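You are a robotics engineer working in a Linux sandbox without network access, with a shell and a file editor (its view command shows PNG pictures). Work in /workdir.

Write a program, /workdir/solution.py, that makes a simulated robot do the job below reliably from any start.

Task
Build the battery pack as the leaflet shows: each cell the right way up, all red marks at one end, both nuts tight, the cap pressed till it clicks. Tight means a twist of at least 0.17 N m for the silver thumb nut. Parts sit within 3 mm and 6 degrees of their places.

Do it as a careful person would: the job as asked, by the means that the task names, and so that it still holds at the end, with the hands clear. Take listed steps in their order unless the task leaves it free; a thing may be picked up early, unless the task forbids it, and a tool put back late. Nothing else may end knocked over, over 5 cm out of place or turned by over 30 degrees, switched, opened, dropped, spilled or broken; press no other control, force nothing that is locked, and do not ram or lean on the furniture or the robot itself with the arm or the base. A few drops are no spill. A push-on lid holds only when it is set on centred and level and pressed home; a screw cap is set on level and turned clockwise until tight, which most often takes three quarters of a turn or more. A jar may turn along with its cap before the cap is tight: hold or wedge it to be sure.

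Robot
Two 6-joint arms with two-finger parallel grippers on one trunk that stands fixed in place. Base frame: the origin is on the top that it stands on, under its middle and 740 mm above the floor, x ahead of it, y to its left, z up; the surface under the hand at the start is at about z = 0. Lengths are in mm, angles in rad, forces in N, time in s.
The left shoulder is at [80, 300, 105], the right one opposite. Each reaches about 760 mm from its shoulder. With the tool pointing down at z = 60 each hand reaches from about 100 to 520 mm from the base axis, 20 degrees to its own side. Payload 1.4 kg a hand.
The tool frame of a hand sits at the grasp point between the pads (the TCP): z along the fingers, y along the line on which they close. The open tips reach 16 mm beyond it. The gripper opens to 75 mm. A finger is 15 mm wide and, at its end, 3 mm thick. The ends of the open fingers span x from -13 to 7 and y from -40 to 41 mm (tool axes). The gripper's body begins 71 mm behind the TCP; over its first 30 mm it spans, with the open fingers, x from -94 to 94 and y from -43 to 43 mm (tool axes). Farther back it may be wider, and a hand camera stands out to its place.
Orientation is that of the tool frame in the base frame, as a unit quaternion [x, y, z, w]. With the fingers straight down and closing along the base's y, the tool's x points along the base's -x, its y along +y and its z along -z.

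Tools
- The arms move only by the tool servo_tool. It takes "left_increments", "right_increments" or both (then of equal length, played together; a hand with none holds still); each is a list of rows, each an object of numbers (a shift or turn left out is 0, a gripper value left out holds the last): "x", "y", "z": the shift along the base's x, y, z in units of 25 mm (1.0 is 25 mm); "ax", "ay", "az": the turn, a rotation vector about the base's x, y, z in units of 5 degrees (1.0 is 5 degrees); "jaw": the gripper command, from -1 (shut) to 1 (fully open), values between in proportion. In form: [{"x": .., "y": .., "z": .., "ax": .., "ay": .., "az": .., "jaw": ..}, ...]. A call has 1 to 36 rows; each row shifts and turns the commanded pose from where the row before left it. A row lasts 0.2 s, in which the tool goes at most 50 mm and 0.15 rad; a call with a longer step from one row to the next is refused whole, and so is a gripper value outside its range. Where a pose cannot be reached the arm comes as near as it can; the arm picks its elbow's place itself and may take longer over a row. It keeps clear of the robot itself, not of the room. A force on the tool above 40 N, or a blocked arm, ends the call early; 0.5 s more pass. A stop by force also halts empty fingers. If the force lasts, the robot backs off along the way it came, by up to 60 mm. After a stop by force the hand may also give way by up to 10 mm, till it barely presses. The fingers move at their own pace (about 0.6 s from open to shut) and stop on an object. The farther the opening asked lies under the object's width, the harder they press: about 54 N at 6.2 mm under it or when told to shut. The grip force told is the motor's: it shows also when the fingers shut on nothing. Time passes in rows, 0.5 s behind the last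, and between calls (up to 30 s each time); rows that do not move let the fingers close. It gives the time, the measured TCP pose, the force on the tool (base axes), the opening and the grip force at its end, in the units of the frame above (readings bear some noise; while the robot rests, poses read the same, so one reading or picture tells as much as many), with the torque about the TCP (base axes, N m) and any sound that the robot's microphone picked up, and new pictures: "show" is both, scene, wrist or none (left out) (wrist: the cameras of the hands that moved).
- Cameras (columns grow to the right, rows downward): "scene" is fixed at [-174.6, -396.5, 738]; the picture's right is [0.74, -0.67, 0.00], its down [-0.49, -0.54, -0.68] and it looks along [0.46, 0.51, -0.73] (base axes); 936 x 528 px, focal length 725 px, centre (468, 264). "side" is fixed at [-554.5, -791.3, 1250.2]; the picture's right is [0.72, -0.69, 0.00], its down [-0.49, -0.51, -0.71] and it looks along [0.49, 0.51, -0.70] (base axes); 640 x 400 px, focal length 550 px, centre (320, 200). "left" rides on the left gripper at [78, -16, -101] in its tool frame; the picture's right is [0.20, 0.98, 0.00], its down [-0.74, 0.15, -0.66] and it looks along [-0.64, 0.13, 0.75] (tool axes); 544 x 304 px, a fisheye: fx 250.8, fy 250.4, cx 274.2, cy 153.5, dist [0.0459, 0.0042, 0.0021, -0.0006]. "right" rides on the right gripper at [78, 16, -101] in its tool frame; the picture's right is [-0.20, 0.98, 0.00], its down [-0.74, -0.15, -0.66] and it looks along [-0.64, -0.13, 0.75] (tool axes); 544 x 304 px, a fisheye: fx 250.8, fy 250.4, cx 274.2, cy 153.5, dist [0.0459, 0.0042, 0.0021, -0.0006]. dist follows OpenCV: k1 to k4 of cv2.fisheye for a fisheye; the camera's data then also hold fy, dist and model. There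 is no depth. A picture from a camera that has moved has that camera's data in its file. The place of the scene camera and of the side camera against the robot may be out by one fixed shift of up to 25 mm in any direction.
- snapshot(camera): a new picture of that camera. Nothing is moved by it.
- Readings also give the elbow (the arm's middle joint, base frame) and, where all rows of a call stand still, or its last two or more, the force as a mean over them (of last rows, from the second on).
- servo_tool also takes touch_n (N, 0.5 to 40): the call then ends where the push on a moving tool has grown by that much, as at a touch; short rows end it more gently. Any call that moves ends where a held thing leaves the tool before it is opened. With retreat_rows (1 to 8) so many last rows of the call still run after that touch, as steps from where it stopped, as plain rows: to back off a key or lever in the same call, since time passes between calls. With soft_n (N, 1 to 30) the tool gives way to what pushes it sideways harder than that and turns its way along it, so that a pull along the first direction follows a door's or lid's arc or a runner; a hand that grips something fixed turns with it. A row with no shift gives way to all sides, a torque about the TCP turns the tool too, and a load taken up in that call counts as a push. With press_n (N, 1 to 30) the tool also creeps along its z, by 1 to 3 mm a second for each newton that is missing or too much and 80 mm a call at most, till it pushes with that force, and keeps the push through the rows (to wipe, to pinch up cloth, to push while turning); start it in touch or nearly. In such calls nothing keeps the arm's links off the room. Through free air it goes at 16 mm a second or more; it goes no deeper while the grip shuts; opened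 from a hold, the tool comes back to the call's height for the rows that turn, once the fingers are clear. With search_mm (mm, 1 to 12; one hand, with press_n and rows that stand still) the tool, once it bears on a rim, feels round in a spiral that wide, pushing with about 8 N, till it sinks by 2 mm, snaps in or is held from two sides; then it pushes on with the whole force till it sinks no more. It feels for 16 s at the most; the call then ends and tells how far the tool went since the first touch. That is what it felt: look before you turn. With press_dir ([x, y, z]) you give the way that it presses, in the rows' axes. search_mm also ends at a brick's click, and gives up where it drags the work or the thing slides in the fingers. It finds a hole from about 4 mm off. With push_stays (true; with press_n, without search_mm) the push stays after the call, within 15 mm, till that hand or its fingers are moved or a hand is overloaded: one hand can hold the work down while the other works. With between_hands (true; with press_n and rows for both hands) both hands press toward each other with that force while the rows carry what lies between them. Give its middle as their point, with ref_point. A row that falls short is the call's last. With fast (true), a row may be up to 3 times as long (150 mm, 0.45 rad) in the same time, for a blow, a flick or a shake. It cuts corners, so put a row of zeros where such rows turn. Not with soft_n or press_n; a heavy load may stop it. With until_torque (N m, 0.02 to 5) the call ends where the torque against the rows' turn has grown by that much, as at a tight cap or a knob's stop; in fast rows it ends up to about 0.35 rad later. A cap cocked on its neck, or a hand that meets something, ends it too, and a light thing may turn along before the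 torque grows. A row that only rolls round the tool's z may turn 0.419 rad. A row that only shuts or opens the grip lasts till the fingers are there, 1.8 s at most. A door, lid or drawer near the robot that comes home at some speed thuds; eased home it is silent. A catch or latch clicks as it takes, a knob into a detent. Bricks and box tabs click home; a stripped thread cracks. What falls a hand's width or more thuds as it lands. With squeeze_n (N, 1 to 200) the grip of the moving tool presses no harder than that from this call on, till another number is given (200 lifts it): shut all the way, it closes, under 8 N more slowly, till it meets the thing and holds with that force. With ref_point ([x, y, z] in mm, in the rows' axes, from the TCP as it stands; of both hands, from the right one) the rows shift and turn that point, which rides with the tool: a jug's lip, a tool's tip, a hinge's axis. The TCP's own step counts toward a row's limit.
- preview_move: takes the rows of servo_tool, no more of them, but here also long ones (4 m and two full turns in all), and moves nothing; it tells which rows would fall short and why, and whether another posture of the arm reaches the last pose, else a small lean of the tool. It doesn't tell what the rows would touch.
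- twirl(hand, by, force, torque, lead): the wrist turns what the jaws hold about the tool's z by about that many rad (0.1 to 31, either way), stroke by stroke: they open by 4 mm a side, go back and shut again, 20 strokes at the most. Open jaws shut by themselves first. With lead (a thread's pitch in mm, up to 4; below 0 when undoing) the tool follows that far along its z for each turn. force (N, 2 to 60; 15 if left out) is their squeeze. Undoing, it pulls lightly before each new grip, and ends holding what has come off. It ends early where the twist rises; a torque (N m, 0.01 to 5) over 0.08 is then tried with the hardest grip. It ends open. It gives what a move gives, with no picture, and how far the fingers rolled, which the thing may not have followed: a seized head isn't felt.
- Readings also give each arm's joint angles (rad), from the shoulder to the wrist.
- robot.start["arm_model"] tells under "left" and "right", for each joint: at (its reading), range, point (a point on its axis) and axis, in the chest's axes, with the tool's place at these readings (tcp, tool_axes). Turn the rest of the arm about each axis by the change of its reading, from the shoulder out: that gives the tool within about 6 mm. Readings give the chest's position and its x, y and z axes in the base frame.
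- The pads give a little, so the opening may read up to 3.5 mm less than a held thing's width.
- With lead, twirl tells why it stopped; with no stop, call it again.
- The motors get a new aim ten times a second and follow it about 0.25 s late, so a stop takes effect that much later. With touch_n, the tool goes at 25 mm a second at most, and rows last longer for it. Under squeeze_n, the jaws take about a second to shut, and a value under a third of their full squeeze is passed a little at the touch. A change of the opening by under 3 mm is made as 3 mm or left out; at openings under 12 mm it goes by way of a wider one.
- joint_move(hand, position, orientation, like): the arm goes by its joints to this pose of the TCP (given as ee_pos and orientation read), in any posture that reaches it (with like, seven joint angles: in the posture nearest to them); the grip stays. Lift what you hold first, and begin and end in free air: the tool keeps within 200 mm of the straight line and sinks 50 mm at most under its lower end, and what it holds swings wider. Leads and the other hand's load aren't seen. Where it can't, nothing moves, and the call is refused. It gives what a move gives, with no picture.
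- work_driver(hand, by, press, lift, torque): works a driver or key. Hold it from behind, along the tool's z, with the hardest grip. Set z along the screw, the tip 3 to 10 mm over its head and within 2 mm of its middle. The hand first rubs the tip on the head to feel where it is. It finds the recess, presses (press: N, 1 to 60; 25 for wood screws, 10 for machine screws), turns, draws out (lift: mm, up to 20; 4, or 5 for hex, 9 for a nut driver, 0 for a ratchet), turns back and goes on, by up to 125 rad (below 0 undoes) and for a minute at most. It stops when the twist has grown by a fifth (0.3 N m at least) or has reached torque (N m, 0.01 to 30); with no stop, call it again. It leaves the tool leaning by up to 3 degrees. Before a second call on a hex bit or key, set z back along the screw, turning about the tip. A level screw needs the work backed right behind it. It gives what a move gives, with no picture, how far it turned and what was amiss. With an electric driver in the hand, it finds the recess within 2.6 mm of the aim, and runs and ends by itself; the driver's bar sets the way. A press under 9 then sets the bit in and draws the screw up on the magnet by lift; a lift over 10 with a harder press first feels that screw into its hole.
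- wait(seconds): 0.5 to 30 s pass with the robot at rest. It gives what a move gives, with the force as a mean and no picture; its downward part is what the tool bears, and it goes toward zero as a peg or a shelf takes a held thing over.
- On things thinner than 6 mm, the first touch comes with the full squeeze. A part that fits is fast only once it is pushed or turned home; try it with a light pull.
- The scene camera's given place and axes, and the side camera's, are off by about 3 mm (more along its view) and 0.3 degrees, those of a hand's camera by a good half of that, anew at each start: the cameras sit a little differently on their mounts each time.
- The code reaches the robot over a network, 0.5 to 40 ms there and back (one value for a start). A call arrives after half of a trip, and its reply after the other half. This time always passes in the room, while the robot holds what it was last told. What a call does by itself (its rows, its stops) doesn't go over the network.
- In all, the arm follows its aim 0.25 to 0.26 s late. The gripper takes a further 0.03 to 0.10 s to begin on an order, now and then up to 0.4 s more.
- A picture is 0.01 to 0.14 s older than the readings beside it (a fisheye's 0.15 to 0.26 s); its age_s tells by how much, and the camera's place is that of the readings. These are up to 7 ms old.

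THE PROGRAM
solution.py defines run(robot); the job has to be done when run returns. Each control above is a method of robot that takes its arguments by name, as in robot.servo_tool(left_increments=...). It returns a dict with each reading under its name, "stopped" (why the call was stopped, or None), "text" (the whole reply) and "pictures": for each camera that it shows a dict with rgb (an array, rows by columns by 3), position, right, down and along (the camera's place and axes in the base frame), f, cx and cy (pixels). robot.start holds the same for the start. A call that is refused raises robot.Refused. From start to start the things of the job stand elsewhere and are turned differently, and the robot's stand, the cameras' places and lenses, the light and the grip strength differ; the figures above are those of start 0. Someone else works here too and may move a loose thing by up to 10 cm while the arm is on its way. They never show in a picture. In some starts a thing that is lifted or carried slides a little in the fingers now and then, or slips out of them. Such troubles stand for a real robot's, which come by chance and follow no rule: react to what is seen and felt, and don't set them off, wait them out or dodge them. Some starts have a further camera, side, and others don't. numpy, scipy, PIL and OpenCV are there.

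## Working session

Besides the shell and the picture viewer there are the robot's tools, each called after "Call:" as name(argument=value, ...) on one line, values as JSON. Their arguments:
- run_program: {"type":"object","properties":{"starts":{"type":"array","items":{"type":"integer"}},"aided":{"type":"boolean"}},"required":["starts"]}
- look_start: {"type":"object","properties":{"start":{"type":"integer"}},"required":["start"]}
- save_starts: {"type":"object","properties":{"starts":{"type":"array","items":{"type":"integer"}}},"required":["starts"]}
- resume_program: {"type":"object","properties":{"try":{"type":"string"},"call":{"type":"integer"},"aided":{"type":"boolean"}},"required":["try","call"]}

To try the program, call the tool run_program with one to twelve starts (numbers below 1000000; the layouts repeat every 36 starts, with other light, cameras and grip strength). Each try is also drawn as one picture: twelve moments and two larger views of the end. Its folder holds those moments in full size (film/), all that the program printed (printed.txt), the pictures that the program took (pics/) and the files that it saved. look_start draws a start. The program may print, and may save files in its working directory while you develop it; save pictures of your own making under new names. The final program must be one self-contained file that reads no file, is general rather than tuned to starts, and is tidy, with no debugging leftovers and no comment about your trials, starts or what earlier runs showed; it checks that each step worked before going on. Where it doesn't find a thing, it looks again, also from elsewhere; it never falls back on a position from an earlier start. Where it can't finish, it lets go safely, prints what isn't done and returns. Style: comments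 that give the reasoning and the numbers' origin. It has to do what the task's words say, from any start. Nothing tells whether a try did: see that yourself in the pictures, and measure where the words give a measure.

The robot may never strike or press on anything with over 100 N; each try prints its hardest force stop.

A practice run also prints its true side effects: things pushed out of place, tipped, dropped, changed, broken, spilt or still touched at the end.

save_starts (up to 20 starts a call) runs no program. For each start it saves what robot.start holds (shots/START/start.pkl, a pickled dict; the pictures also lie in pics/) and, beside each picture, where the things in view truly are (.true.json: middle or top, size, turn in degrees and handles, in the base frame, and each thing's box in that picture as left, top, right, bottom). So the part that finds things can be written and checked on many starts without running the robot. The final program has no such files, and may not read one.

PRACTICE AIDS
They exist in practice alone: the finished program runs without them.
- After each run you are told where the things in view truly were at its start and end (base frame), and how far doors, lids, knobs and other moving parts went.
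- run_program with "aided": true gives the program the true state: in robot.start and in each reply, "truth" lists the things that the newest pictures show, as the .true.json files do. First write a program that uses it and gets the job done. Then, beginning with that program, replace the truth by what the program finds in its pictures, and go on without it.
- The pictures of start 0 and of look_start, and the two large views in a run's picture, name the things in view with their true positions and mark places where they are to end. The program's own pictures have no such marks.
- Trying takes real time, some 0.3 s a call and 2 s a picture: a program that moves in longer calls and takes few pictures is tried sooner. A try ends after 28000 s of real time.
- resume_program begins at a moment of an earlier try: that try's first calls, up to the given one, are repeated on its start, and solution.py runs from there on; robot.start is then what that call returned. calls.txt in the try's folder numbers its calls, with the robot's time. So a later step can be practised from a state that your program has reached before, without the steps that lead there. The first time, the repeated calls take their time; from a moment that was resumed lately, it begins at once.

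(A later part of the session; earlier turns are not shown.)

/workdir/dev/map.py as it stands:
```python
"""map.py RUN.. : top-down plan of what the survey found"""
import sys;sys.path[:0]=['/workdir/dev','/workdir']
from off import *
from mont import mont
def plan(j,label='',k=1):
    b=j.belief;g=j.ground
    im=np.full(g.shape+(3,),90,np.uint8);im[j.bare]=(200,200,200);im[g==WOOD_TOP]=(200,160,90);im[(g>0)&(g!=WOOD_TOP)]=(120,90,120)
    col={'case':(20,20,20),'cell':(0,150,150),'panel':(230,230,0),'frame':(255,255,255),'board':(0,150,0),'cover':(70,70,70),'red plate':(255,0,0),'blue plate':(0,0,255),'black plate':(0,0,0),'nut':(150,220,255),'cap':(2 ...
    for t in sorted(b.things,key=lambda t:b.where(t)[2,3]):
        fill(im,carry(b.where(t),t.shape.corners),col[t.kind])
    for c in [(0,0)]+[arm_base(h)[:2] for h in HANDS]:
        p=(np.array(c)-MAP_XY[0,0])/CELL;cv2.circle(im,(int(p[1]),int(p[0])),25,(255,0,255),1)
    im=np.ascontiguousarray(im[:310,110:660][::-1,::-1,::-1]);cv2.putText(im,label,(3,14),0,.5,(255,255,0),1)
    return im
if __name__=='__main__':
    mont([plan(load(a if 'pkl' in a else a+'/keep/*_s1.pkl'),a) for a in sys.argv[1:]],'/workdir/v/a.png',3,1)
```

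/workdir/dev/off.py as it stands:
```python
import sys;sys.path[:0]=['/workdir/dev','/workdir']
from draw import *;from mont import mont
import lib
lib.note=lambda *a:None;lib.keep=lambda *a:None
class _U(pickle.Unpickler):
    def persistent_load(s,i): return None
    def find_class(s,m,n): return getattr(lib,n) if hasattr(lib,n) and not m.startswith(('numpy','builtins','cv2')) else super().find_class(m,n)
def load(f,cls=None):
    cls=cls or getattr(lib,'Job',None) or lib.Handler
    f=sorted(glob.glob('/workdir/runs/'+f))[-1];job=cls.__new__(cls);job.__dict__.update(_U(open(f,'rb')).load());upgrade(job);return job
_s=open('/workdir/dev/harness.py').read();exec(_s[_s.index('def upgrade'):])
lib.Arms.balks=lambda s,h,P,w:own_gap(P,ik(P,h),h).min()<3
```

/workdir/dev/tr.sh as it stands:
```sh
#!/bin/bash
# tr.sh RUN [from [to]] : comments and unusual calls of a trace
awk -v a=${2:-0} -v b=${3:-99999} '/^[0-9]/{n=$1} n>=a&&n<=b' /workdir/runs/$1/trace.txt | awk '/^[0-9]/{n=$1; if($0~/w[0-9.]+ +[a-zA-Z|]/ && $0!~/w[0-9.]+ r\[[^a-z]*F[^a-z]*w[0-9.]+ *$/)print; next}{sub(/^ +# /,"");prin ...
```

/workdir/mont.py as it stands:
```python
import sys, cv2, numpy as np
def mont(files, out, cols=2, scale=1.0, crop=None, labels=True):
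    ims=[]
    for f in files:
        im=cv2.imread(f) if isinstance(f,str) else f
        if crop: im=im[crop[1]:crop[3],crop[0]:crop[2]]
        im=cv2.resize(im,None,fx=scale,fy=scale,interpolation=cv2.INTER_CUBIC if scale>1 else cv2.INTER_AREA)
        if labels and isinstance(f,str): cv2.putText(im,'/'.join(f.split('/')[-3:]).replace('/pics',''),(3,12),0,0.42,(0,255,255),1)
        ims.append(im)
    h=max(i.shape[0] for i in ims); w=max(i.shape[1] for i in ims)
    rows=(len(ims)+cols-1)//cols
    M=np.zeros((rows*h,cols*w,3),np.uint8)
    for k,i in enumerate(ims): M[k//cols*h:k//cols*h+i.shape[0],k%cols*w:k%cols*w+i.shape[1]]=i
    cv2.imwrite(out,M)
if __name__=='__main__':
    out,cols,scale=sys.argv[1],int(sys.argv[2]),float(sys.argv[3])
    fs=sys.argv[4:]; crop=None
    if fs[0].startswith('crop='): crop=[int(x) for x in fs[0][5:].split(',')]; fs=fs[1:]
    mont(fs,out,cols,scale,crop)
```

Call:
run_program(starts=[24,25,26,27,28,29,30,31,32,33,34,58])

```text
start 24: the program ran to its end; ended at 1630 s after 915 calls; force stops 0; side effects: none; picture: runs/043_start24/film.png
truly, at the start (base frame, mm): cell case middle [306.0, 36.0, 51.0], turned 91.0 degrees; teal cell middle [312.0, 335.0, 33.0], turned -119.0 degrees; teal cell middle [381.0, 258.0, 39.0], turned -94.0 degrees; teal cell middle [227.0, 338.0, 15.0], turned -103.0 degrees; teal cell middle [217.0, 294.0, 15.0], turned -103.0 degrees; teal cell middle [377.0, 214.0, 39.0], turned -94.0 degrees; teal cell middle [374.0, 169.0, 39.0], turned -94.0 degrees; teal cell middle [206.0, 248.0, 15.0], turned -103.0 degrees; teal cell middle [196.0, 207.0, 15.0], turned -103.0 degrees; yellow side panel middle [449.0, 260.0, 31.0], turned -80.0 degrees; yellow side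 panel middle [488.0, 267.0, 31.0], turned -80.0 degrees; white cell frame middle [193.0, -160.0, 9.0], turned 179.0 degrees; red contact plate middle [149.0, 64.0, 6.0], turned 45.0 degrees; blue bridge plate middle [153.0, -60.0, 6.0], turned 0.0 degrees; black contact plate middle [428.0, 8.0, 6.0], turned -125.0 degrees; green balance board middle [421.0, 33.0, 13.0], turned 122.0 degrees
truly, at the end (base frame, mm): cell case middle [287.0, 12.0, 51.0], turned 89.0 degrees; teal cell middle [299.0, -24.0, 37.0], turned -165.0 degrees; teal cell middle [275.0, 24.0, 36.0], turned -64.0 degrees; teal cell middle [300.0, 48.0, 36.0], turned -161.0 degrees; teal cell middle [300.0, 0.0, 37.0], turned -171.0 degrees; teal cell middle [275.0, -25.0, 37.0], turned 160.0 degrees; teal cell middle [299.0, 23.0, 36.0], turned 175.0 degrees; teal cell middle [275.0, 0.0, 36.0], turned 127.0 degrees; teal cell middle [276.0, 48.0, 36.0], turned 155.0 degrees; yellow side panel middle [262.0, 11.0, 37.0], turned -91.0 degrees; yellow side panel middle [312.0, 11.0, 37.0], turned -91.0 degrees; white cell frame middle [287.0, 12.0, 68.0], turned -90.0 degrees; red contact plate middle [287.0, -25.0, 75.0], turned 90.0 degrees; blue bridge plate middle [288.0, 12.0, 75.0], turned -91.0 degrees; green balance board middle [287.0, 11.0, 84.0], turned 89.0 degrees; grey pack cover middle [287.0, 12.0, 93.0], turned 89.0 degrees
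built 1623.6 cpu 160 MB 225

start 25: the program ran to its end; ended at 2060 s after 1114 calls; force stops 0; side effects: none; picture: runs/043_start25/film.png
truly, at the start (base frame, mm): cell case middle [297.0, 80.0, 51.0], turned -87.0 degrees; teal cell middle [270.0, 487.0, 33.0], turned -92.0 degrees; teal cell middle [322.0, 350.0, 33.0], turned 96.0 degrees; teal cell middle [238.0, 375.0, 15.0], turned -111.0 degrees; teal cell middle [221.0, 333.0, 15.0], turned -111.0 degrees; teal cell middle [377.0, 254.0, 39.0], turned -87.0 degrees; teal cell middle [379.0, 209.0, 39.0], turned -87.0 degrees; teal cell middle [204.0, 289.0, 15.0], turned -111.0 degrees; teal cell middle [189.0, 249.0, 15.0], turned -111.0 degrees; yellow side panel middle [447.0, 303.0, 31.0], turned -85.0 degrees; yellow side panel middle [487.0, 306.0, 31.0], turned -85.0 degrees; white cell frame middle [162.0, -128.0, 13.0], turned -143.0 degrees; red contact plate middle [153.0, 172.0, 6.0], turned -103.0 degrees; blue bridge plate middle [485.0, 76.0, 6.0], turned -82.0 degrees; black contact plate middle [372.0, 425.0, 6.0], turned 85.0 degrees; green balance board middle [434.0, 46.0, 11.0], turned -149.0 degrees
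truly, at the end (base frame, mm): cell case middle [232.0, 42.0, 51.0], turned -93.0 degrees; teal cell middle [222.0, 79.0, 37.0], turned 176.0 degrees; teal cell middle [219.0, 31.0, 36.0], turned 20.0 degrees; teal cell middle [243.0, 30.0, 36.0], turned 48.0 degrees; teal cell middle [218.0, 7.0, 36.0], turned 80.0 degrees; teal cell middle [245.0, 53.0, 36.0], turned -101.0 degrees; teal cell middle [246.0, 78.0, 36.0], turned -119.0 degrees; teal cell middle [221.0, 55.0, 37.0], turned -67.0 degrees; teal cell middle [242.0, 6.0, 36.0], turned 34.0 degrees; yellow side panel middle [257.0, 41.0, 37.0], turned -93.0 degrees; yellow side panel middle [207.0, 44.0, 37.0], turned 87.0 degrees; white cell frame middle [232.0, 42.0, 68.0], turned -94.0 degrees; red contact plate middle [234.0, 78.0, 75.0], turned -93.0 degrees; blue bridge plate middle [233.0, 42.0, 75.0], turned -94.0 degrees; black contact plate middle [230.0, 7.0, 75.0], turned -93.0 degrees; green balance board middle [232.0, 43.0, 84.0], turned -93.0 degrees
263 s: the cell slipped from the fingers
346 s: the cell slipped from the fingers
443 s: the cell slipped from the fingers
606 s: the cell slipped from the fingers
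built 2052.6 cpu 251 MB 230

start 26: the program ran to its end; ended at 1453 s after 823 calls; force stops 0; side effects: none; picture: runs/043_start26/film.png
truly, at the start (base frame, mm): cell case middle [300.0, -49.0, 51.0], turned 91.0 degrees; teal cell middle [389.0, 347.0, 33.0], turned 1.0 degrees; teal cell middle [301.0, 164.0, 39.0], turned -104.0 degrees; teal cell middle [149.0, 225.0, 15.0], turned -98.0 degrees; teal cell middle [143.0, 180.0, 15.0], turned -98.0 degrees; teal cell middle [290.0, 120.0, 39.0], turned -104.0 degrees; teal cell middle [279.0, 76.0, 39.0], turned -104.0 degrees; teal cell middle [137.0, 133.0, 15.0], turned -98.0 degrees; teal cell middle [131.0, 91.0, 15.0], turned -98.0 degrees; yellow side panel middle [443.0, 229.0, 31.0], turned -116.0 degrees; yellow side panel middle [479.0, 211.0, 31.0], turned -116.0 degrees; white cell frame middle [205.0, -206.0, 8.0], turned 73.0 degrees; red contact plate middle [392.0, -78.0, 6.0], turned 62.0 degrees; blue bridge plate middle [469.0, 95.0, 6.0], turned 15.0 degrees; black contact plate middle [146.0, -120.0, 6.0], turned -40.0 degrees; green balance board middle [379.0, -211.0, 18.0], turned -90.0 degrees
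truly, at the end (base frame, mm): cell case middle [239.0, -36.0, 51.0], turned 104.0 degrees; teal cell middle [236.0, -74.0, 37.0], turned -46.0 degrees; teal cell middle [248.0, -21.0, 36.0], turned -150.0 degrees; teal cell middle [219.0, -4.0, 36.0], turned 155.0 degrees; teal cell middle [242.0, 2.0, 36.0], turned -111.0 degrees; teal cell middle [224.0, -27.0, 36.0], turned -105.0 degrees; teal cell middle [259.0, -67.0, 37.0], turned -45.0 degrees; teal cell middle [231.0, -51.0, 36.0], turned 70.0 degrees; teal cell middle [254.0, -44.0, 37.0], turned -113.0 degrees; yellow side panel middle [214.0, -41.0, 37.0], turned 104.0 degrees; yellow side panel middle [263.0, -29.0, 37.0], turned 104.0 degrees; white cell frame middle [239.0, -36.0, 68.0], turned 105.0 degrees; blue bridge plate middle [239.0, -36.0, 75.0], turned -76.0 degrees; black contact plate middle [231.0, -1.0, 75.0], turned -76.0 degrees; green balance board middle [239.0, -36.0, 84.0], turned 104.0 degrees; grey pack cover middle [238.0, -36.0, 93.0], turned 104.0 degrees
built 1445.5 cpu 137 MB 228

start 27: the program ran to its end; ended at 1489 s after 836 calls; force stops 0; side effects: none; picture: runs/043_start27/film.png
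truly, at the start (base frame, mm): cell case middle [321.0, -40.0, 51.0], turned -48.0 degrees; teal cell middle [421.0, 296.0, 33.0], turned -124.0 degrees; teal cell middle [365.0, 207.0, 39.0], turned -90.0 degrees; teal cell middle [252.0, 286.0, 15.0], turned -77.0 degrees; teal cell middle [262.0, 242.0, 15.0], turned -77.0 degrees; teal cell middle [365.0, 162.0, 39.0], turned -90.0 degrees; teal cell middle [365.0, 117.0, 39.0], turned -90.0 degrees; teal cell middle [273.0, 196.0, 15.0], turned -77.0 degrees; teal cell middle [282.0, 154.0, 15.0], turned -77.0 degrees; yellow side panel middle [418.0, 202.0, 31.0], turned -90.0 degrees; yellow side panel middle [458.0, 202.0, 31.0], turned -90.0 degrees; white cell frame middle [292.0, -206.0, 20.0], turned -48.0 degrees; red contact plate middle [447.0, 50.0, 6.0], turned 160.0 degrees; blue bridge plate middle [439.0, -42.0, 6.0], turned -104.0 degrees; black contact plate middle [130.0, 181.0, 6.0], turned 4.0 degrees; green balance board middle [176.0, -44.0, 3.0], turned 92.0 degrees
truly, at the end (base frame, mm): cell case middle [288.0, -1.0, 51.0], turned -92.0 degrees; teal cell middle [277.0, 35.0, 37.0], turned 178.0 degrees; teal cell middle [275.0, -13.0, 36.0], turned 179.0 degrees; teal cell middle [299.0, -38.0, 36.0], turned -70.0 degrees; teal cell middle [276.0, 11.0, 36.0], turned 144.0 degrees; teal cell middle [300.0, -13.0, 36.0], turned 164.0 degrees; teal cell middle [301.0, 34.0, 37.0], turned -121.0 degrees; teal cell middle [275.0, -37.0, 36.0], turned 120.0 degrees; teal cell middle [300.0, 10.0, 37.0], turned -84.0 degrees; yellow side panel middle [263.0, 0.0, 37.0], turned -92.0 degrees; yellow side panel middle [313.0, -2.0, 37.0], turned -92.0 degrees; white cell frame middle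 [288.0, -1.0, 68.0], turned 88.0 degrees; black contact plate middle [286.0, -37.0, 75.0], turned -93.0 degrees; green balance board middle [288.0, -2.0, 84.0], turned -92.0 degrees; grey pack cover middle [288.0, -1.0, 93.0], turned -92.0 degrees; silver thumb nut middle [290.0, 59.0, 99.0], turned 21.0 degrees
built 1478.4 cpu 126 MB 241

start 28: the program ran to its end; ended at 1649 s after 994 calls; force stops 0; side effects: none; picture: runs/043_start28/film.png
truly, at the start (base frame, mm): cell case middle [315.0, 40.0, 51.0], turned -90.0 degrees; teal cell middle [398.0, 296.0, 33.0], turned 146.0 degrees; teal cell middle [362.0, 263.0, 39.0], turned -88.0 degrees; teal cell middle [273.0, 306.0, 15.0], turned -96.0 degrees; teal cell middle [269.0, 261.0, 15.0], turned -96.0 degrees; teal cell middle [363.0, 218.0, 39.0], turned -88.0 degrees; teal cell middle [364.0, 173.0, 39.0], turned -88.0 degrees; teal cell middle [264.0, 214.0, 15.0], turned -96.0 degrees; teal cell middle [259.0, 171.0, 15.0], turned -96.0 degrees; yellow side panel middle [445.0, 258.0, 31.0], turned -80.0 degrees; yellow side panel middle [485.0, 264.0, 31.0], turned -80.0 degrees; white cell frame middle [171.0, -129.0, 13.0], turned -169.0 degrees; red contact plate middle [498.0, 5.0, 6.0], turned -5.0 degrees; blue bridge plate middle [83.0, 35.0, 6.0], turned 170.0 degrees; black contact plate middle [349.0, 417.0, 6.0], turned -172.0 degrees; green balance board middle [408.0, 30.0, 3.0], turned -80.0 degrees
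truly, at the end (base frame, mm): cell case middle [245.0, 27.0, 51.0], turned -110.0 degrees; teal cell middle [246.0, 65.0, 37.0], turned 39.0 degrees; teal cell middle [252.0, 11.0, 37.0], turned -1.0 degrees; teal cell middle [222.0, -3.0, 36.0], turned -44.0 degrees; teal cell middle [244.0, -11.0, 36.0], turned -90.0 degrees; teal cell middle [229.0, 19.0, 36.0], turned 180.0 degrees; teal cell middle [268.0, 56.0, 37.0], turned -135.0 degrees; teal cell middle [260.0, 34.0, 37.0], turned 137.0 degrees; teal cell middle [238.0, 42.0, 37.0], turned -29.0 degrees; yellow side panel middle [269.0, 17.0, 37.0], turned -110.0 degrees; yellow side panel middle [221.0, 36.0, 37.0], turned 70.0 degrees; white cell frame middle [245.0, 26.0, 68.0], turned -110.0 degrees; red contact plate middle [256.0, 60.0, 75.0], turned -110.0 degrees; blue bridge plate middle [244.0, 26.0, 75.0], turned -109.0 degrees; black contact plate middle [233.0, -8.0, 75.0], turned 70.0 degrees; green balance board middle [245.0, 26.0, 84.0], turned -110.0 degrees
1440 s: servo_tool was refused: row 1 steps farther than a row can; nothing moved
built 1641.1 cpu 132 MB 216

start 29: the program ran to its end; ended at 2187 s after 1222 calls; force stops 0; side effects: none; picture: runs/043_start29/film.png
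truly, at the start (base frame, mm): cell case middle [248.0, -6.0, 51.0], turned -98.0 degrees; teal cell middle [472.0, 285.0, 33.0], turned -93.0 degrees; teal cell middle [338.0, 200.0, 39.0], turned -90.0 degrees; teal cell middle [227.0, 313.0, 15.0], turned -93.0 degrees; teal cell middle [225.0, 268.0, 15.0], turned -93.0 degrees; teal cell middle [338.0, 155.0, 39.0], turned -90.0 degrees; teal cell middle [338.0, 110.0, 39.0], turned -90.0 degrees; teal cell middle [222.0, 221.0, 15.0], turned -93.0 degrees; teal cell middle [220.0, 178.0, 15.0], turned -93.0 degrees; yellow side panel middle [393.0, 236.0, 31.0], turned -93.0 degrees; yellow side panel middle [433.0, 234.0, 31.0], turned -93.0 degrees; white cell frame middle [99.0, -133.0, 17.0], turned 2.0 degrees; red contact plate middle [410.0, 58.0, 6.0], turned -70.0 degrees; blue bridge plate middle [88.0, 53.0, 6.0], turned 121.0 degrees; black contact plate middle [328.0, 39.0, 6.0], turned -145.0 degrees; green balance board middle [405.0, 0.0, 10.0], turned 103.0 degrees
truly, at the end (base frame, mm): cell case middle [258.0, -9.0, 51.0], turned -99.0 degrees; teal cell middle [252.0, 28.0, 36.0], turned 166.0 degrees; teal cell middle [268.0, -23.0, 36.0], turned -141.0 degrees; teal cell middle [264.0, -47.0, 36.0], turned 150.0 degrees; teal cell middle [240.0, -43.0, 36.0], turned 178.0 degrees; teal cell middle [244.0, -19.0, 36.0], turned 170.0 degrees; teal cell middle [275.0, 24.0, 37.0], turned -87.0 degrees; teal cell middle [272.0, 0.0, 36.0], turned 150.0 degrees; teal cell middle [249.0, 5.0, 36.0], turned -45.0 degrees; yellow side panel middle [283.0, -14.0, 37.0], turned -99.0 degrees; yellow side panel middle [233.0, -6.0, 37.0], turned 81.0 degrees; white cell frame middle [258.0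, -9.0, 68.0], turned 80.0 degrees; red contact plate middle [263.0, 26.0, 75.0], turned -99.0 degrees; blue bridge plate middle [258.0, -9.0, 75.0], turned 81.0 degrees; black contact plate middle [251.0, -45.0, 75.0], turned -99.0 degrees; green balance board middle [258.0, -9.0, 84.0], turned -100.0 degrees
228 s: the cell slipped from the fingers
606 s: the cell is not where it was
708 s: the cell is not where it was
1159 s: the blue plate is not where it was
1732 s: the nut does not go in
built 2180.8 cpu 302 MB 231

start 30: the program ran to its end; ended at 1156 s after 763 calls; force stops 0; side effects: none; picture: runs/043_start30/film.png
truly, at the start (base frame, mm): cell case middle [380.0, -20.0, 51.0], turned -169.0 degrees; teal cell middle [359.0, 293.0, 33.0], turned 99.0 degrees; teal cell middle [370.0, 185.0, 39.0], turned -91.0 degrees; teal cell middle [183.0, 239.0, 15.0], turned -60.0 degrees; teal cell middle [205.0, 200.0, 15.0], turned -60.0 degrees; teal cell middle [369.0, 140.0, 39.0], turned -91.0 degrees; teal cell middle [369.0, 95.0, 39.0], turned -91.0 degrees; teal cell middle [229.0, 159.0, 15.0], turned -60.0 degrees; teal cell middle [250.0, 122.0, 15.0], turned -60.0 degrees; yellow side panel middle [457.0, 202.0, 31.0], turned -94.0 degrees; yellow side panel middle [497.0, 199.0, 31.0], turned -94.0 degrees; white cell frame middle [202.0, -24.0, 16.0], turned 38.0 degrees; red contact plate middle [452.0, 85.0, 6.0], turned 134.0 degrees; blue bridge plate middle [207.0, -94.0, 6.0], turned -141.0 degrees; black contact plate middle [467.0, 326.0, 6.0], turned 82.0 degrees; green balance board middle [255.0, -203.0, 14.0], turned 21.0 degrees
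truly, at the end (base frame, mm): cell case middle [293.0, -9.0, 51.0], turned 106.0 degrees; teal cell middle [291.0, -48.0, 37.0], turned 55.0 degrees; teal cell middle [278.0, -1.0, 37.0], turned -135.0 degrees; teal cell middle [272.0, 22.0, 37.0], turned 175.0 degrees; teal cell middle [285.0, -24.0, 37.0], turned -128.0 degrees; teal cell middle [301.0, 5.0, 37.0], turned -166.0 degrees; teal cell middle [314.0, -41.0, 37.0], turned -60.0 degrees; teal cell middle [295.0, 29.0, 37.0], turned -9.0 degrees; teal cell middle [308.0, -17.0, 37.0], turned -52.0 degrees; yellow side panel middle [318.0, -2.0, 37.0], turned -74.0 degrees; yellow side panel middle [269.0, -16.0, 37.0], turned -74.0 degrees; white cell frame middle [293.0, -9.0, 68.0], turned 106.0 degrees; red contact plate middle [302.0, -44.0, 75.0], turned 106.0 degrees; blue bridge plate middle [292.0, -9.0, 75.0], turned -74.0 degrees; black contact plate middle [284.0, 25.0, 75.0], turned -74.0 degrees; green balance board middle [293.0, -9.0, 84.0], turned 106.0 degrees
75 s: the frame is not where it was
876 s: no hand can get at the cover
931 s: no hand can get at the cover
987 s: no hand can get at the cover
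1042 s: no hand can get at the cover
1098 s: no hand can get at the cover
1156 s: no hand can get at the cover
STOPPED at 17 put in the cover at x 0, y 0 of the case no hand can get at the cover

start 31: the program ran to its end; ended at 1727 s after 958 calls; force stops 0; side effects: none; picture: runs/043_start31/film.png
truly, at the start (base frame, mm): cell case middle [301.0, 54.0, 51.0], turned 103.0 degrees; teal cell middle [352.0, 459.0, 33.0], turned 80.0 degrees; teal cell middle [350.0, 343.0, 39.0], turned -91.0 degrees; teal cell middle [230.0, 359.0, 15.0], turned -89.0 degrees; teal cell middle [231.0, 314.0, 15.0], turned -89.0 degrees; teal cell middle [349.0, 298.0, 39.0], turned -91.0 degrees; teal cell middle [348.0, 253.0, 39.0], turned -91.0 degrees; teal cell middle [232.0, 266.0, 15.0], turned -89.0 degrees; teal cell middle [234.0, 224.0, 15.0], turned -89.0 degrees; yellow side panel middle [444.0, 287.0, 31.0], turned -98.0 degrees; yellow side panel middle [483.0, 281.0, 31.0], turned -98.0 degrees; white cell frame middle [148.0, -48.0, 5.0], turned -98.0 degrees; red contact plate middle [445.0, -5.0, 6.0], turned -44.0 degrees; blue bridge plate middle [406.0, 110.0, 6.0], turned 23.0 degrees; black contact plate middle [148.0, 69.0, 6.0], turned 15.0 degrees; green balance board middle [358.0, -121.0, 18.0], turned -87.0 degrees
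truly, at the end (base frame, mm): cell case middle [245.0, 44.0, 51.0], turned 90.0 degrees; teal cell middle [257.0, 8.0, 37.0], turned 4.0 degrees; teal cell middle [233.0, 55.0, 36.0], turned 147.0 degrees; teal cell middle [233.0, 80.0, 36.0], turned -40.0 degrees; teal cell middle [257.0, 79.0, 36.0], turned 158.0 degrees; teal cell middle [233.0, 8.0, 37.0], turned -74.0 degrees; teal cell middle [257.0, 55.0, 36.0], turned -166.0 degrees; teal cell middle [233.0, 32.0, 36.0], turned 98.0 degrees; teal cell middle [257.0, 32.0, 36.0], turned -8.0 degrees; yellow side panel middle [220.0, 44.0, 37.0], turned 90.0 degrees; yellow side panel middle [270.0, 44.0, 37.0], turned 90.0 degrees; white cell frame middle [245.0, 43.0, 68.0], turned -90.0 degrees; red contact plate middle [246.0, 8.0, 75.0], turned 90.0 degrees; blue bridge plate middle [244.0, 43.0, 75.0], turned -90.0 degrees; black contact plate middle [245.0, 80.0, 75.0], turned 91.0 degrees; green balance board middle [245.0, 44.0, 84.0], turned 90.0 degrees
709 s: the cover is not where it was
built 1721.5 cpu 173 MB 224

start 32: the program ran to its end; ended at 1674 s after 1002 calls; force stops 0; side effects: none; picture: runs/043_start32/film.png
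truly, at the start (base frame, mm): cell case middle [361.0, -114.0, 51.0], turned 84.0 degrees; teal cell middle [417.0, 171.0, 33.0], turned -62.0 degrees; teal cell middle [335.0, 91.0, 39.0], turned -110.0 degrees; teal cell middle [196.0, 121.0, 15.0], turned -117.0 degrees; teal cell middle [176.0, 81.0, 15.0], turned -117.0 degrees; teal cell middle [319.0, 49.0, 39.0], turned -110.0 degrees; teal cell middle [304.0, 6.0, 39.0], turned -110.0 degrees; teal cell middle [155.0, 39.0, 15.0], turned -117.0 degrees; teal cell middle [136.0, 1.0, 15.0], turned -117.0 degrees; yellow side panel middle [434.0, 86.0, 31.0], turned -89.0 degrees; yellow side panel middle [474.0, 86.0, 31.0], turned -89.0 degrees; white cell frame middle [205.0, -206.0, 20.0], turned 127.0 degrees; red contact plate middle [287.0, -79.0, 6.0], turned 26.0 degrees; blue bridge plate middle [452.0, -155.0, 6.0], turned 102.0 degrees; black contact plate middle [556.0, 151.0, 6.0], turned 84.0 degrees; green balance board middle [260.0, -384.0, 13.0], turned 179.0 degrees
truly, at the end (base frame, mm): cell case middle [236.0, -45.0, 51.0], turned 103.0 degrees; teal cell middle [245.0, -31.0, 36.0], turned -138.0 degrees; teal cell middle [221.0, -36.0, 36.0], turned -36.0 degrees; teal cell middle [251.0, -54.0, 36.0], turned -102.0 degrees; teal cell middle [216.0, -13.0, 36.0], turned 126.0 degrees; teal cell middle [232.0, -83.0, 37.0], turned 114.0 degrees; teal cell middle [256.0, -78.0, 37.0], turned -81.0 degrees; teal cell middle [240.0, -8.0, 36.0], turned -160.0 degrees; teal cell middle [227.0, -59.0, 37.0], turned -130.0 degrees; yellow side panel middle [211.0, -49.0, 37.0], turned -77.0 degrees; yellow side panel middle [261.0, -39.0, 37.0], turned -77.0 degrees; white cell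 frame middle [236.0, -45.0, 68.0], turned 102.0 degrees; red contact plate middle [244.0, -80.0, 75.0], turned -77.0 degrees; blue bridge plate middle [237.0, -46.0, 75.0], turned 102.0 degrees; black contact plate middle [229.0, -10.0, 75.0], turned 102.0 degrees; green balance board middle [235.0, -45.0, 84.0], turned 103.0 degrees
built 1666.2 cpu 152 MB 226

start 33: the program ran to its end; ended at 1964 s after 1263 calls; force stops 0; side effects: none; picture: runs/043_start33/film.png
truly, at the start (base frame, mm): cell case middle [309.0, -130.0, 51.0], turned -90.0 degrees; teal cell middle [325.0, 242.0, 33.0], turned -10.0 degrees; teal cell middle [360.0, 124.0, 39.0], turned -97.0 degrees; teal cell middle [187.0, 138.0, 15.0], turned -78.0 degrees; teal cell middle [196.0, 94.0, 15.0], turned -78.0 degrees; teal cell middle [355.0, 79.0, 39.0], turned -97.0 degrees; teal cell middle [349.0, 35.0, 39.0], turned -97.0 degrees; teal cell middle [206.0, 48.0, 15.0], turned -78.0 degrees; teal cell middle [215.0, 6.0, 15.0], turned -78.0 degrees; yellow side panel middle [423.0, 94.0, 31.0], turned -95.0 degrees; yellow side panel middle [463.0, 91.0, 31.0], turned -95.0 degrees; white cell frame middle [347.0, -375.0, 18.0], turned 95.0 degrees; red contact plate middle [465.0, -199.0, 6.0], turned 161.0 degrees; blue bridge plate middle [427.0, -141.0, 6.0], turned -81.0 degrees; black contact plate middle [518.0, 144.0, 6.0], turned 13.0 degrees; green balance board middle [412.0, -129.0, 15.0], turned -63.0 degrees
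truly, at the end (base frame, mm): cell case middle [274.0, -58.0, 51.0], turned -106.0 degrees; teal cell middle [282.0, -72.0, 36.0], turned -38.0 degrees; teal cell middle [265.0, -43.0, 37.0], turned 64.0 degrees; teal cell middle [253.0, -89.0, 36.0], turned 143.0 degrees; teal cell middle [272.0, -19.0, 37.0], turned -98.0 degrees; teal cell middle [295.0, -26.0, 37.0], turned -8.0 degrees; teal cell middle [275.0, -95.0, 36.0], turned 65.0 degrees; teal cell middle [289.0, -49.0, 37.0], turned 20.0 degrees; yellow side panel middle [298.0, -64.0, 37.0], turned -106.0 degrees; yellow side panel middle [250.0, -51.0, 37.0], turned -106.0 degrees; white cell frame middle [274.0, -57.0, 68.0], turned -105.0 degrees; red contact plate middle [283.0, -22.0, 75.0], turned -105.0 degrees; blue bridge plate middle [274.0, -57.0, 75.0], turned -105.0 degrees; black contact plate middle [264.0, -93.0, 75.0], turned -106.0 degrees; green balance board middle [274.0, -58.0, 84.0], turned -106.0 degrees; grey pack cover middle [274.0, -58.0, 93.0], turned -106.0 degrees
1367 s: the nut does not go in
1510 s: the nut does not go in
built 1956.0 cpu 153 MB 226

start 34: the program ran to its end; ended at 1651 s after 929 calls; force stops 0; side effects: none; picture: runs/043_start34/film.png
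truly, at the start (base frame, mm): cell case middle [352.0, -38.0, 51.0], turned -97.0 degrees; teal cell middle [304.0, 357.0, 33.0], turned -20.0 degrees; teal cell middle [329.0, 111.0, 33.0], turned -159.0 degrees; teal cell middle [255.0, 277.0, 15.0], turned -93.0 degrees; teal cell middle [253.0, 232.0, 15.0], turned -93.0 degrees; teal cell middle [368.0, 151.0, 39.0], turned -92.0 degrees; teal cell middle [366.0, 106.0, 39.0], turned -92.0 degrees; teal cell middle [250.0, 184.0, 15.0], turned -93.0 degrees; teal cell middle [248.0, 142.0, 15.0], turned -93.0 degrees; yellow side panel middle [437.0, 212.0, 31.0], turned -103.0 degrees; yellow side panel middle [476.0, 203.0, 31.0], turned -103.0 degrees; white cell frame middle [119.0, -130.0, 14.0], turned 3.0 degrees; red contact plate middle [437.0, -15.0, 6.0], turned 158.0 degrees; blue bridge plate middle [113.0, -1.0, 6.0], turned -176.0 degrees; black contact plate middle [122.0, 70.0, 6.0], turned 113.0 degrees; green balance board middle [268.0, -205.0, 18.0], turned -73.0 degrees
truly, at the end (base frame, mm): cell case middle [255.0, -26.0, 51.0], turned -70.0 degrees; teal cell middle [231.0, 4.0, 37.0], turned -91.0 degrees; teal cell middle [253.0, 13.0, 37.0], turned 115.0 degrees; teal cell middle [279.0, -55.0, 36.0], turned -63.0 degrees; teal cell middle [256.0, -63.0, 36.0], turned 178.0 degrees; teal cell middle [270.0, -32.0, 36.0], turned 164.0 degrees; teal cell middle [248.0, -41.0, 36.0], turned -166.0 degrees; teal cell middle [240.0, -18.0, 37.0], turned -153.0 degrees; teal cell middle [262.0, -10.0, 37.0], turned -33.0 degrees; yellow side panel middle [230.0, -34.0, 37.0], turned 110.0 degrees; yellow side panel middle [278.0, -17.0, 37.0], turned -70.0 degrees; white cell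 frame middle [255.0, -25.0, 68.0], turned 110.0 degrees; red contact plate middle [243.0, 9.0, 75.0], turned -70.0 degrees; blue bridge plate middle [255.0, -25.0, 75.0], turned 110.0 degrees; black contact plate middle [267.0, -58.0, 75.0], turned 110.0 degrees; green balance board middle [255.0, -26.0, 84.0], turned -70.0 degrees
644 s: the frame is not where it was
823 s: the fingers missed the blue plate
built 1642.6 cpu 167 MB 219

start 58: the program ran to its end; ended at 1286 s after 825 calls; force stops 1, the hardest at 40 N; side effects: none; picture: runs/043_start58/film.png
truly, at the start (base frame, mm): cell case middle [136.0, 4.0, 51.0], turned 66.0 degrees; teal cell middle [414.0, 217.0, 33.0], turned 66.0 degrees; teal cell middle [361.0, 148.0, 39.0], turned -95.0 degrees; teal cell middle [261.0, 232.0, 15.0], turned -93.0 degrees; teal cell middle [259.0, 187.0, 15.0], turned -93.0 degrees; teal cell middle [357.0, 104.0, 39.0], turned -95.0 degrees; teal cell middle [353.0, 59.0, 39.0], turned -95.0 degrees; teal cell middle [257.0, 140.0, 15.0], turned -93.0 degrees; teal cell middle [255.0, 97.0, 15.0], turned -93.0 degrees; yellow side panel middle [459.0, 144.0, 31.0], turned -87.0 degrees; yellow side panel middle [499.0, 146.0, 31.0], turned -87.0 degrees; white cell frame middle [421.0, -65.0, 5.0], turned 60.0 degrees; blue bridge plate middle [498.0, 8.0, 6.0], turned -97.0 degrees; black contact plate middle [325.0, 286.0, 6.0], turned -100.0 degrees; green balance board middle [353.0, -349.0, 6.0], turned -176.0 degrees; grey pack cover middle [195.0, -202.0, 18.0], turned 137.0 degrees
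truly, at the end (base frame, mm): cell case middle [239.0, -30.0, 51.0], turned 106.0 degrees; teal cell middle [237.0, -67.0, 37.0], turned 21.0 degrees; teal cell middle [224.0, -22.0, 37.0], turned -155.0 degrees; teal cell middle [231.0, -45.0, 37.0], turned -37.0 degrees; teal cell middle [218.0, 2.0, 37.0], turned -39.0 degrees; teal cell middle [247.0, -15.0, 37.0], turned -140.0 degrees; teal cell middle [260.0, -61.0, 37.0], turned -51.0 degrees; teal cell middle [241.0, 8.0, 37.0], turned 51.0 degrees; teal cell middle [254.0, -38.0, 37.0], turned -23.0 degrees; yellow side panel middle [215.0, -38.0, 37.0], turned -74.0 degrees; yellow side panel middle [263.0, -23.0, 37.0], turned -75.0 degrees; white cell frame middle [239.0, -30.0, 68.0], turned 106.0 degrees; red contact plate middle [248.0, -64.0, 75.0], turned 106.0 degrees; blue bridge plate middle [239.0, -30.0, 75.0], turned 106.0 degrees; black contact plate middle [229.0, 6.0, 75.0], turned 106.0 degrees; green balance board middle [347.0, -318.0, 3.0], turned -178.0 degrees
917 s: the fingers missed the board
1194 s: the fingers missed the board
1211 s: the fingers missed the board
1228 s: the fingers missed the board
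1246 s: the fingers missed the board
1263 s: the fingers missed the board
1280 s: the fingers missed the board
STOPPED at 16 put in the board at x 0, y 0 of the case the fingers missed the board
```

```bash
cd /workdir; cat dev/fail.sh; tr() { sed 's/attempt>//;s/fit>//;s/bring>//;s/fetch>//;s/<genexpr>>//' | grep -v "cell q0.00 n0" | cut -c1-${W:-150}; }; grep -n "FAILED\|relocate\|set down\|found \(board\|cover\)\|stopped\|# width\|STEP 1[3-9]" runs/043_start58/trace.txt | sed -n '14,70p' | tr
```

```text
#!/bin/bash
# fail.sh RUN pattern [before] [after]
W=${W:-125} dev/tr.sh $1 | grep -m${M:-1} -B${3:-3} -A${4:-6} "FAILED.*$2" | sed 's/ sd\[.*//'
62:   # set down [340. -20.   0.] -30
63:35 t85.7 site_case>put_aside>relocate>set_down>travel n24  r[340.4, -12.8, 66.7] F[-4, -3, -1] w12.2  
64:36 t86.4 site_case>put_aside>relocate>set_down>see>look n1 {'show': 'wrist'} r[340.3, -12.7, 66.8] F[-1, -1, 0] w12.2  
66:37 t87.5 site_case>put_aside>relocate>set_down>glide n3  r[340.5, -13.0, 40.3] F[-2, 0, 0] w12.2  
67:38 t88.9 site_case>put_aside>relocate>set_down>glide n4  r[341.0, -13.0, 25.6] F[0, 1, 0] w12.2  
69:39 t89.8 site_case>put_aside>relocate>set_down>jaws n2  r[340.9, -13.1, 24.3] F[-1, -1, -1] w24.1  
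70:40 t91.1 site_case>put_aside>relocate>set_down>withdraw>glide n4  r[340.1, -15.6, 62.5] F[0, 0, -3] w24.1  
71:41 t91.8 site_case>put_aside>relocate>set_down>see>look n1 {'show': 'wrist'} r[339.9, -15.2, 62.1] F[0, 0, -1] w24.1  
73:   # relocate nut right 1.07 pitch 0 [-1. -1. 19.]
74:42 t97.2 site_case>put_aside>relocate>take>close_in>travel n15  r[288.6, -73.4, 62.7] F[1, 2, 0] w35.2  
75:43 t98.0 site_case>put_aside>relocate>take>close_in>see>look n1 {'show': 'wrist'} r[288.4, -73.4, 62.7] F[1, 0, 0] w35.2  
77:44 t98.9 site_case>put_aside>relocate>take>close_in>glide n2  r[290.1, -73.3, 41.7] F[-4, -3, 0] w35.2  
78:45 t99.7 site_case>put_aside>relocate>take>close_in>see>look n1 {'show': 'wrist'} r[289.3, -72.9, 41.7] F[0, 0, 0] w35.2  
80:46 t100.8 site_case>put_aside>relocate>take>close_in>glide n3  r[289.5, -71.6, 23.3] F[4, 3, 1] w35.2  
81:47 t101.6 site_case>put_aside>relocate>take>close_in>settle n1  r[289.5, -71.9, 21.2] F[-4, -5, 0] w35.2  
83:48 t102.7 site_case>put_aside>relocate>take>shut>jaws n2 {'squeeze_n': 200} r[289.9, -71.7, 21.2] F[0, 0, 0] w22.8  
84:   # width 22.8 of 23.5
85:49 t104.0 site_case>put_aside>relocate>take>withdraw>glide n4  r[289.5, -73.4, 60.4] F[0, 0, -1] w22.8  
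86:50 t104.8 site_case>put_aside>relocate>take>see>look n1 {'show': 'wrist'} r[289.6, -73.3, 60.4] F[0, 0, -1] w22.8  
88:   # set down [ 460. -140.    0.] -120
89:51 t110.1 site_case>put_aside>relocate>set_down>travel n23  r[464.6, -133.6, 64.7] F[-1, -1, -1] w22.8  
90:52 t110.8 site_case>put_aside>relocate>set_down>see>look n1 {'show': 'wrist'} r[464.5, -133.6, 64.7] F[-1, 0, 0] w22.8  
92:53 t112.0 site_case>put_aside>relocate>set_down>glide n3  r[464.6, -134.1, 37.1] F[1, 0, 1] w22.8  
93:54 t113.3 site_case>put_aside>relocate>set_down>glide n4  r[464.7, -134.2, 22.9] F[-1, -1, 0] w22.8  
95:55 t114.5 site_case>put_aside>relocate>set_down>jaws n2  r[464.2, -133.9, 22.3] F[-2, -1, 0] w34.7  
96:56 t115.9 site_case>put_aside>relocate>set_down>withdraw>glide n4  r[464.4, -135.4, 60.4] F[-4, -1, -3] w34.7  
97:57 t116.6 site_case>put_aside>relocate>set_down>see>look n1 {'show': 'wrist'} r[465.0, -135.2, 61.0] F[0, 0, -1] w34.7  
99:   # relocate nut left 1.29 pitch 0 [-2.  0. 19.]
100:58 t121.9 site_case>put_aside>relocate>park>travel n14  r[268.8, -352.2, 238.0] F[0, 1, 1] w34.7  
101:59 t125.5 site_case>put_aside>relocate>take>close_in>travel n14  l[242.3, 22.6, 67.3] F[2, 0, 2] w35.0  
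102:60 t126.2 site_case>put_aside>relocate>take>close_in>see>look n1 {'show': 'wrist'} l[242.4, 22.7, 67.5] F[0, 1, 0] w35.0  
104:61 t127.2 site_case>put_aside>relocate>take>close_in>glide n2  l[244.1, 22.9, 44.2] F[0, -1, 3] w35.0  
105:62 t127.9 site_case>put_aside>relocate>take>close_in>see>look n1 {'show': 'wrist'} l[244.5, 22.8, 43.8] F[-1, 0, 1] w35.0  
107:63 t129.1 site_case>put_aside>relocate>take>close_in>glide n3  l[244.8, 23.8, 27.4] F[0, -1, 1] w35.0  
108:64 t129.8 site_case>put_aside>relocate>take>close_in>settle n1  l[245.5, 24.9, 23.3] F[-1, 0, 1] w35.0  
110:65 t130.9 site_case>put_aside>relocate>take>shut>jaws n2 {'squeeze_n': 200} l[245.7, 24.5, 22.5] F[-1, 0, 1] w23.6  
111:   # width 23.6 of 23.5
112:66 t132.3 site_case>put_aside>relocate>take>withdraw>glide n4  l[245.0, 25.8, 60.8] F[0, 1, -2] w23.6  
113:67 t133.0 site_case>put_aside>relocate>take>see>look n1 {'show': 'wrist'} l[245.0, 25.6, 60.7] F[0, 0, -1] w23.6  
115:   # set down [400. 280.   0.] 90
116:68 t137.9 site_case>put_aside>relocate>set_down>travel n20  l[402.3, 282.5, 65.6] F[5, 0, 1] w23.6  
117:69 t138.7 site_case>put_aside>relocate>set_down>see>look n1 {'show': 'wrist'} l[402.0, 281.3, 65.2] F[0, 0, 1] w23.6  
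119:70 t140.0 site_case>put_aside>relocate>set_down>glide n4  l[402.2, 281.6, 34.7] F[0, -1, 1] w23.6  
120:71 t141.3 site_case>put_aside>relocate>set_down>glide n4  l[402.9, 282.3, 22.1] F[1, 0, 1] w23.6  
122:72 t142.5 site_case>put_aside>relocate>set_down>jaws n2  l[402.6, 282.7, 21.3] F[0, -1, 1] w35.5  
123:73 t143.8 site_case>put_aside>relocate>set_down>withdraw>glide n4  l[400.7, 282.1, 61.0] F[-1, -1, -3] w35.5  
124:74 t144.5 site_case>put_aside>relocate>set_down>see>look n1 {'show': 'wrist'} l[401.1, 282.2, 61.2] F[-1, 0, -1] w35.5  
126:   # relocate case left 0.41 pitch 16 [20. -0. 36.]
127:75 t153.2 site_case>relocate>take>close_in>travel n36  l[148.6, 22.0, 125.9] F[0, 3, -2] w74.6  
128:76 t154.6 site_case>relocate>take>close_in>travel n4  l[144.4, 19.4, 82.5] F[-1, 1, 0] w74.6  
129:77 t155.3 site_case>relocate>take>close_in>see>look n1 {'show': 'wrist'} l[144.5, 19.5, 82.3] F[0, 0, 0] w74.6  
131:78 t156.4 site_case>relocate>take>close_in>glide n2  l[144.7, 17.2, 63.2] F[1, -1, 2] w74.6  
132:79 t157.1 site_case>relocate>take>close_in>see>look n1 {'show': 'wrist'} l[145.0, 17.1, 62.7] F[0, 0, 1] w74.6  
134:80 t158.3 site_case>relocate>take>close_in>glide n3  l[144.8, 17.1, 47.3] F[0, -1, 1] w74.6  
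135:81 t159.0 site_case>relocate>take>close_in>settle n1  l[145.0, 18.7, 43.3] F[-1, 0, 1] w74.6  
136:82 t159.7 site_case>relocate>take>close_in>settle n1  l[144.8, 16.7, 41.6] F[0, 0, 1] w74.6  
137:83 t160.5 site_case>relocate>take>close_in>settle n1  l[145.1, 16.4, 40.8] F[1, 1, 0] w74.6  
```

```bash
cd /workdir && ./py dev/map.py '043_start30/keep/*_s1.pkl' '043_start30/keep/*_s17.pkl' '043_start58/keep/*_s16.pkl'; grep "found cover\|relocate\|set down\|# site" runs/043_start30/trace.txt | head -12
```

```text
   # found cover [ 472. -210.    3.] -90 24 0.8
   # site 37.0 4.3
   # relocate frame left 1.39 pitch 0 [-2.  0. 15.]
42 t72.5 attempt>site_case>put_aside>relocate>take>close_in>travel n16  l[195.1, -28.1, 73.8] F[-1, 3, 0] w75.0  
43 t73.3 attempt>site_case>put_aside>relocate>take>close_in>see>look n1 {'show': 'wrist'} l[195.1, -27.9, 73.9] F[0, 1, 0] w75.0  
44 t74.0 attempt>site_case>put_aside>relocate>take>close_in>glide n1  l[195.1, -28.8, 62.2] F[-1, 5, -1] w75.0  
45 t74.8 attempt>site_case>put_aside>relocate>take>close_in>see>look n1 {'show': 'wrist'} l[195.3, -28.6, 62.3] F[-1, 1, 0] w75.0  
   # found cover [ 472. -211.    9.] -90 24 0.81
   # site 37.0 1.6
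   # relocate nut right 1.33 pitch 0 [ 1. -1. 19.]
90 t156.3 attempt>site_case>put_aside>relocate>take>close_in>travel n28  r[263.0, -93.5, 62.6] F[-1, -2, 1] w35.0  
91 t157.0 attempt>site_case>put_aside>relocate>take>close_in>see>look n1 {'show': 'wrist'} r[263.0, -93.4, 62.6] F[1, -1, 0] w35.0  
```

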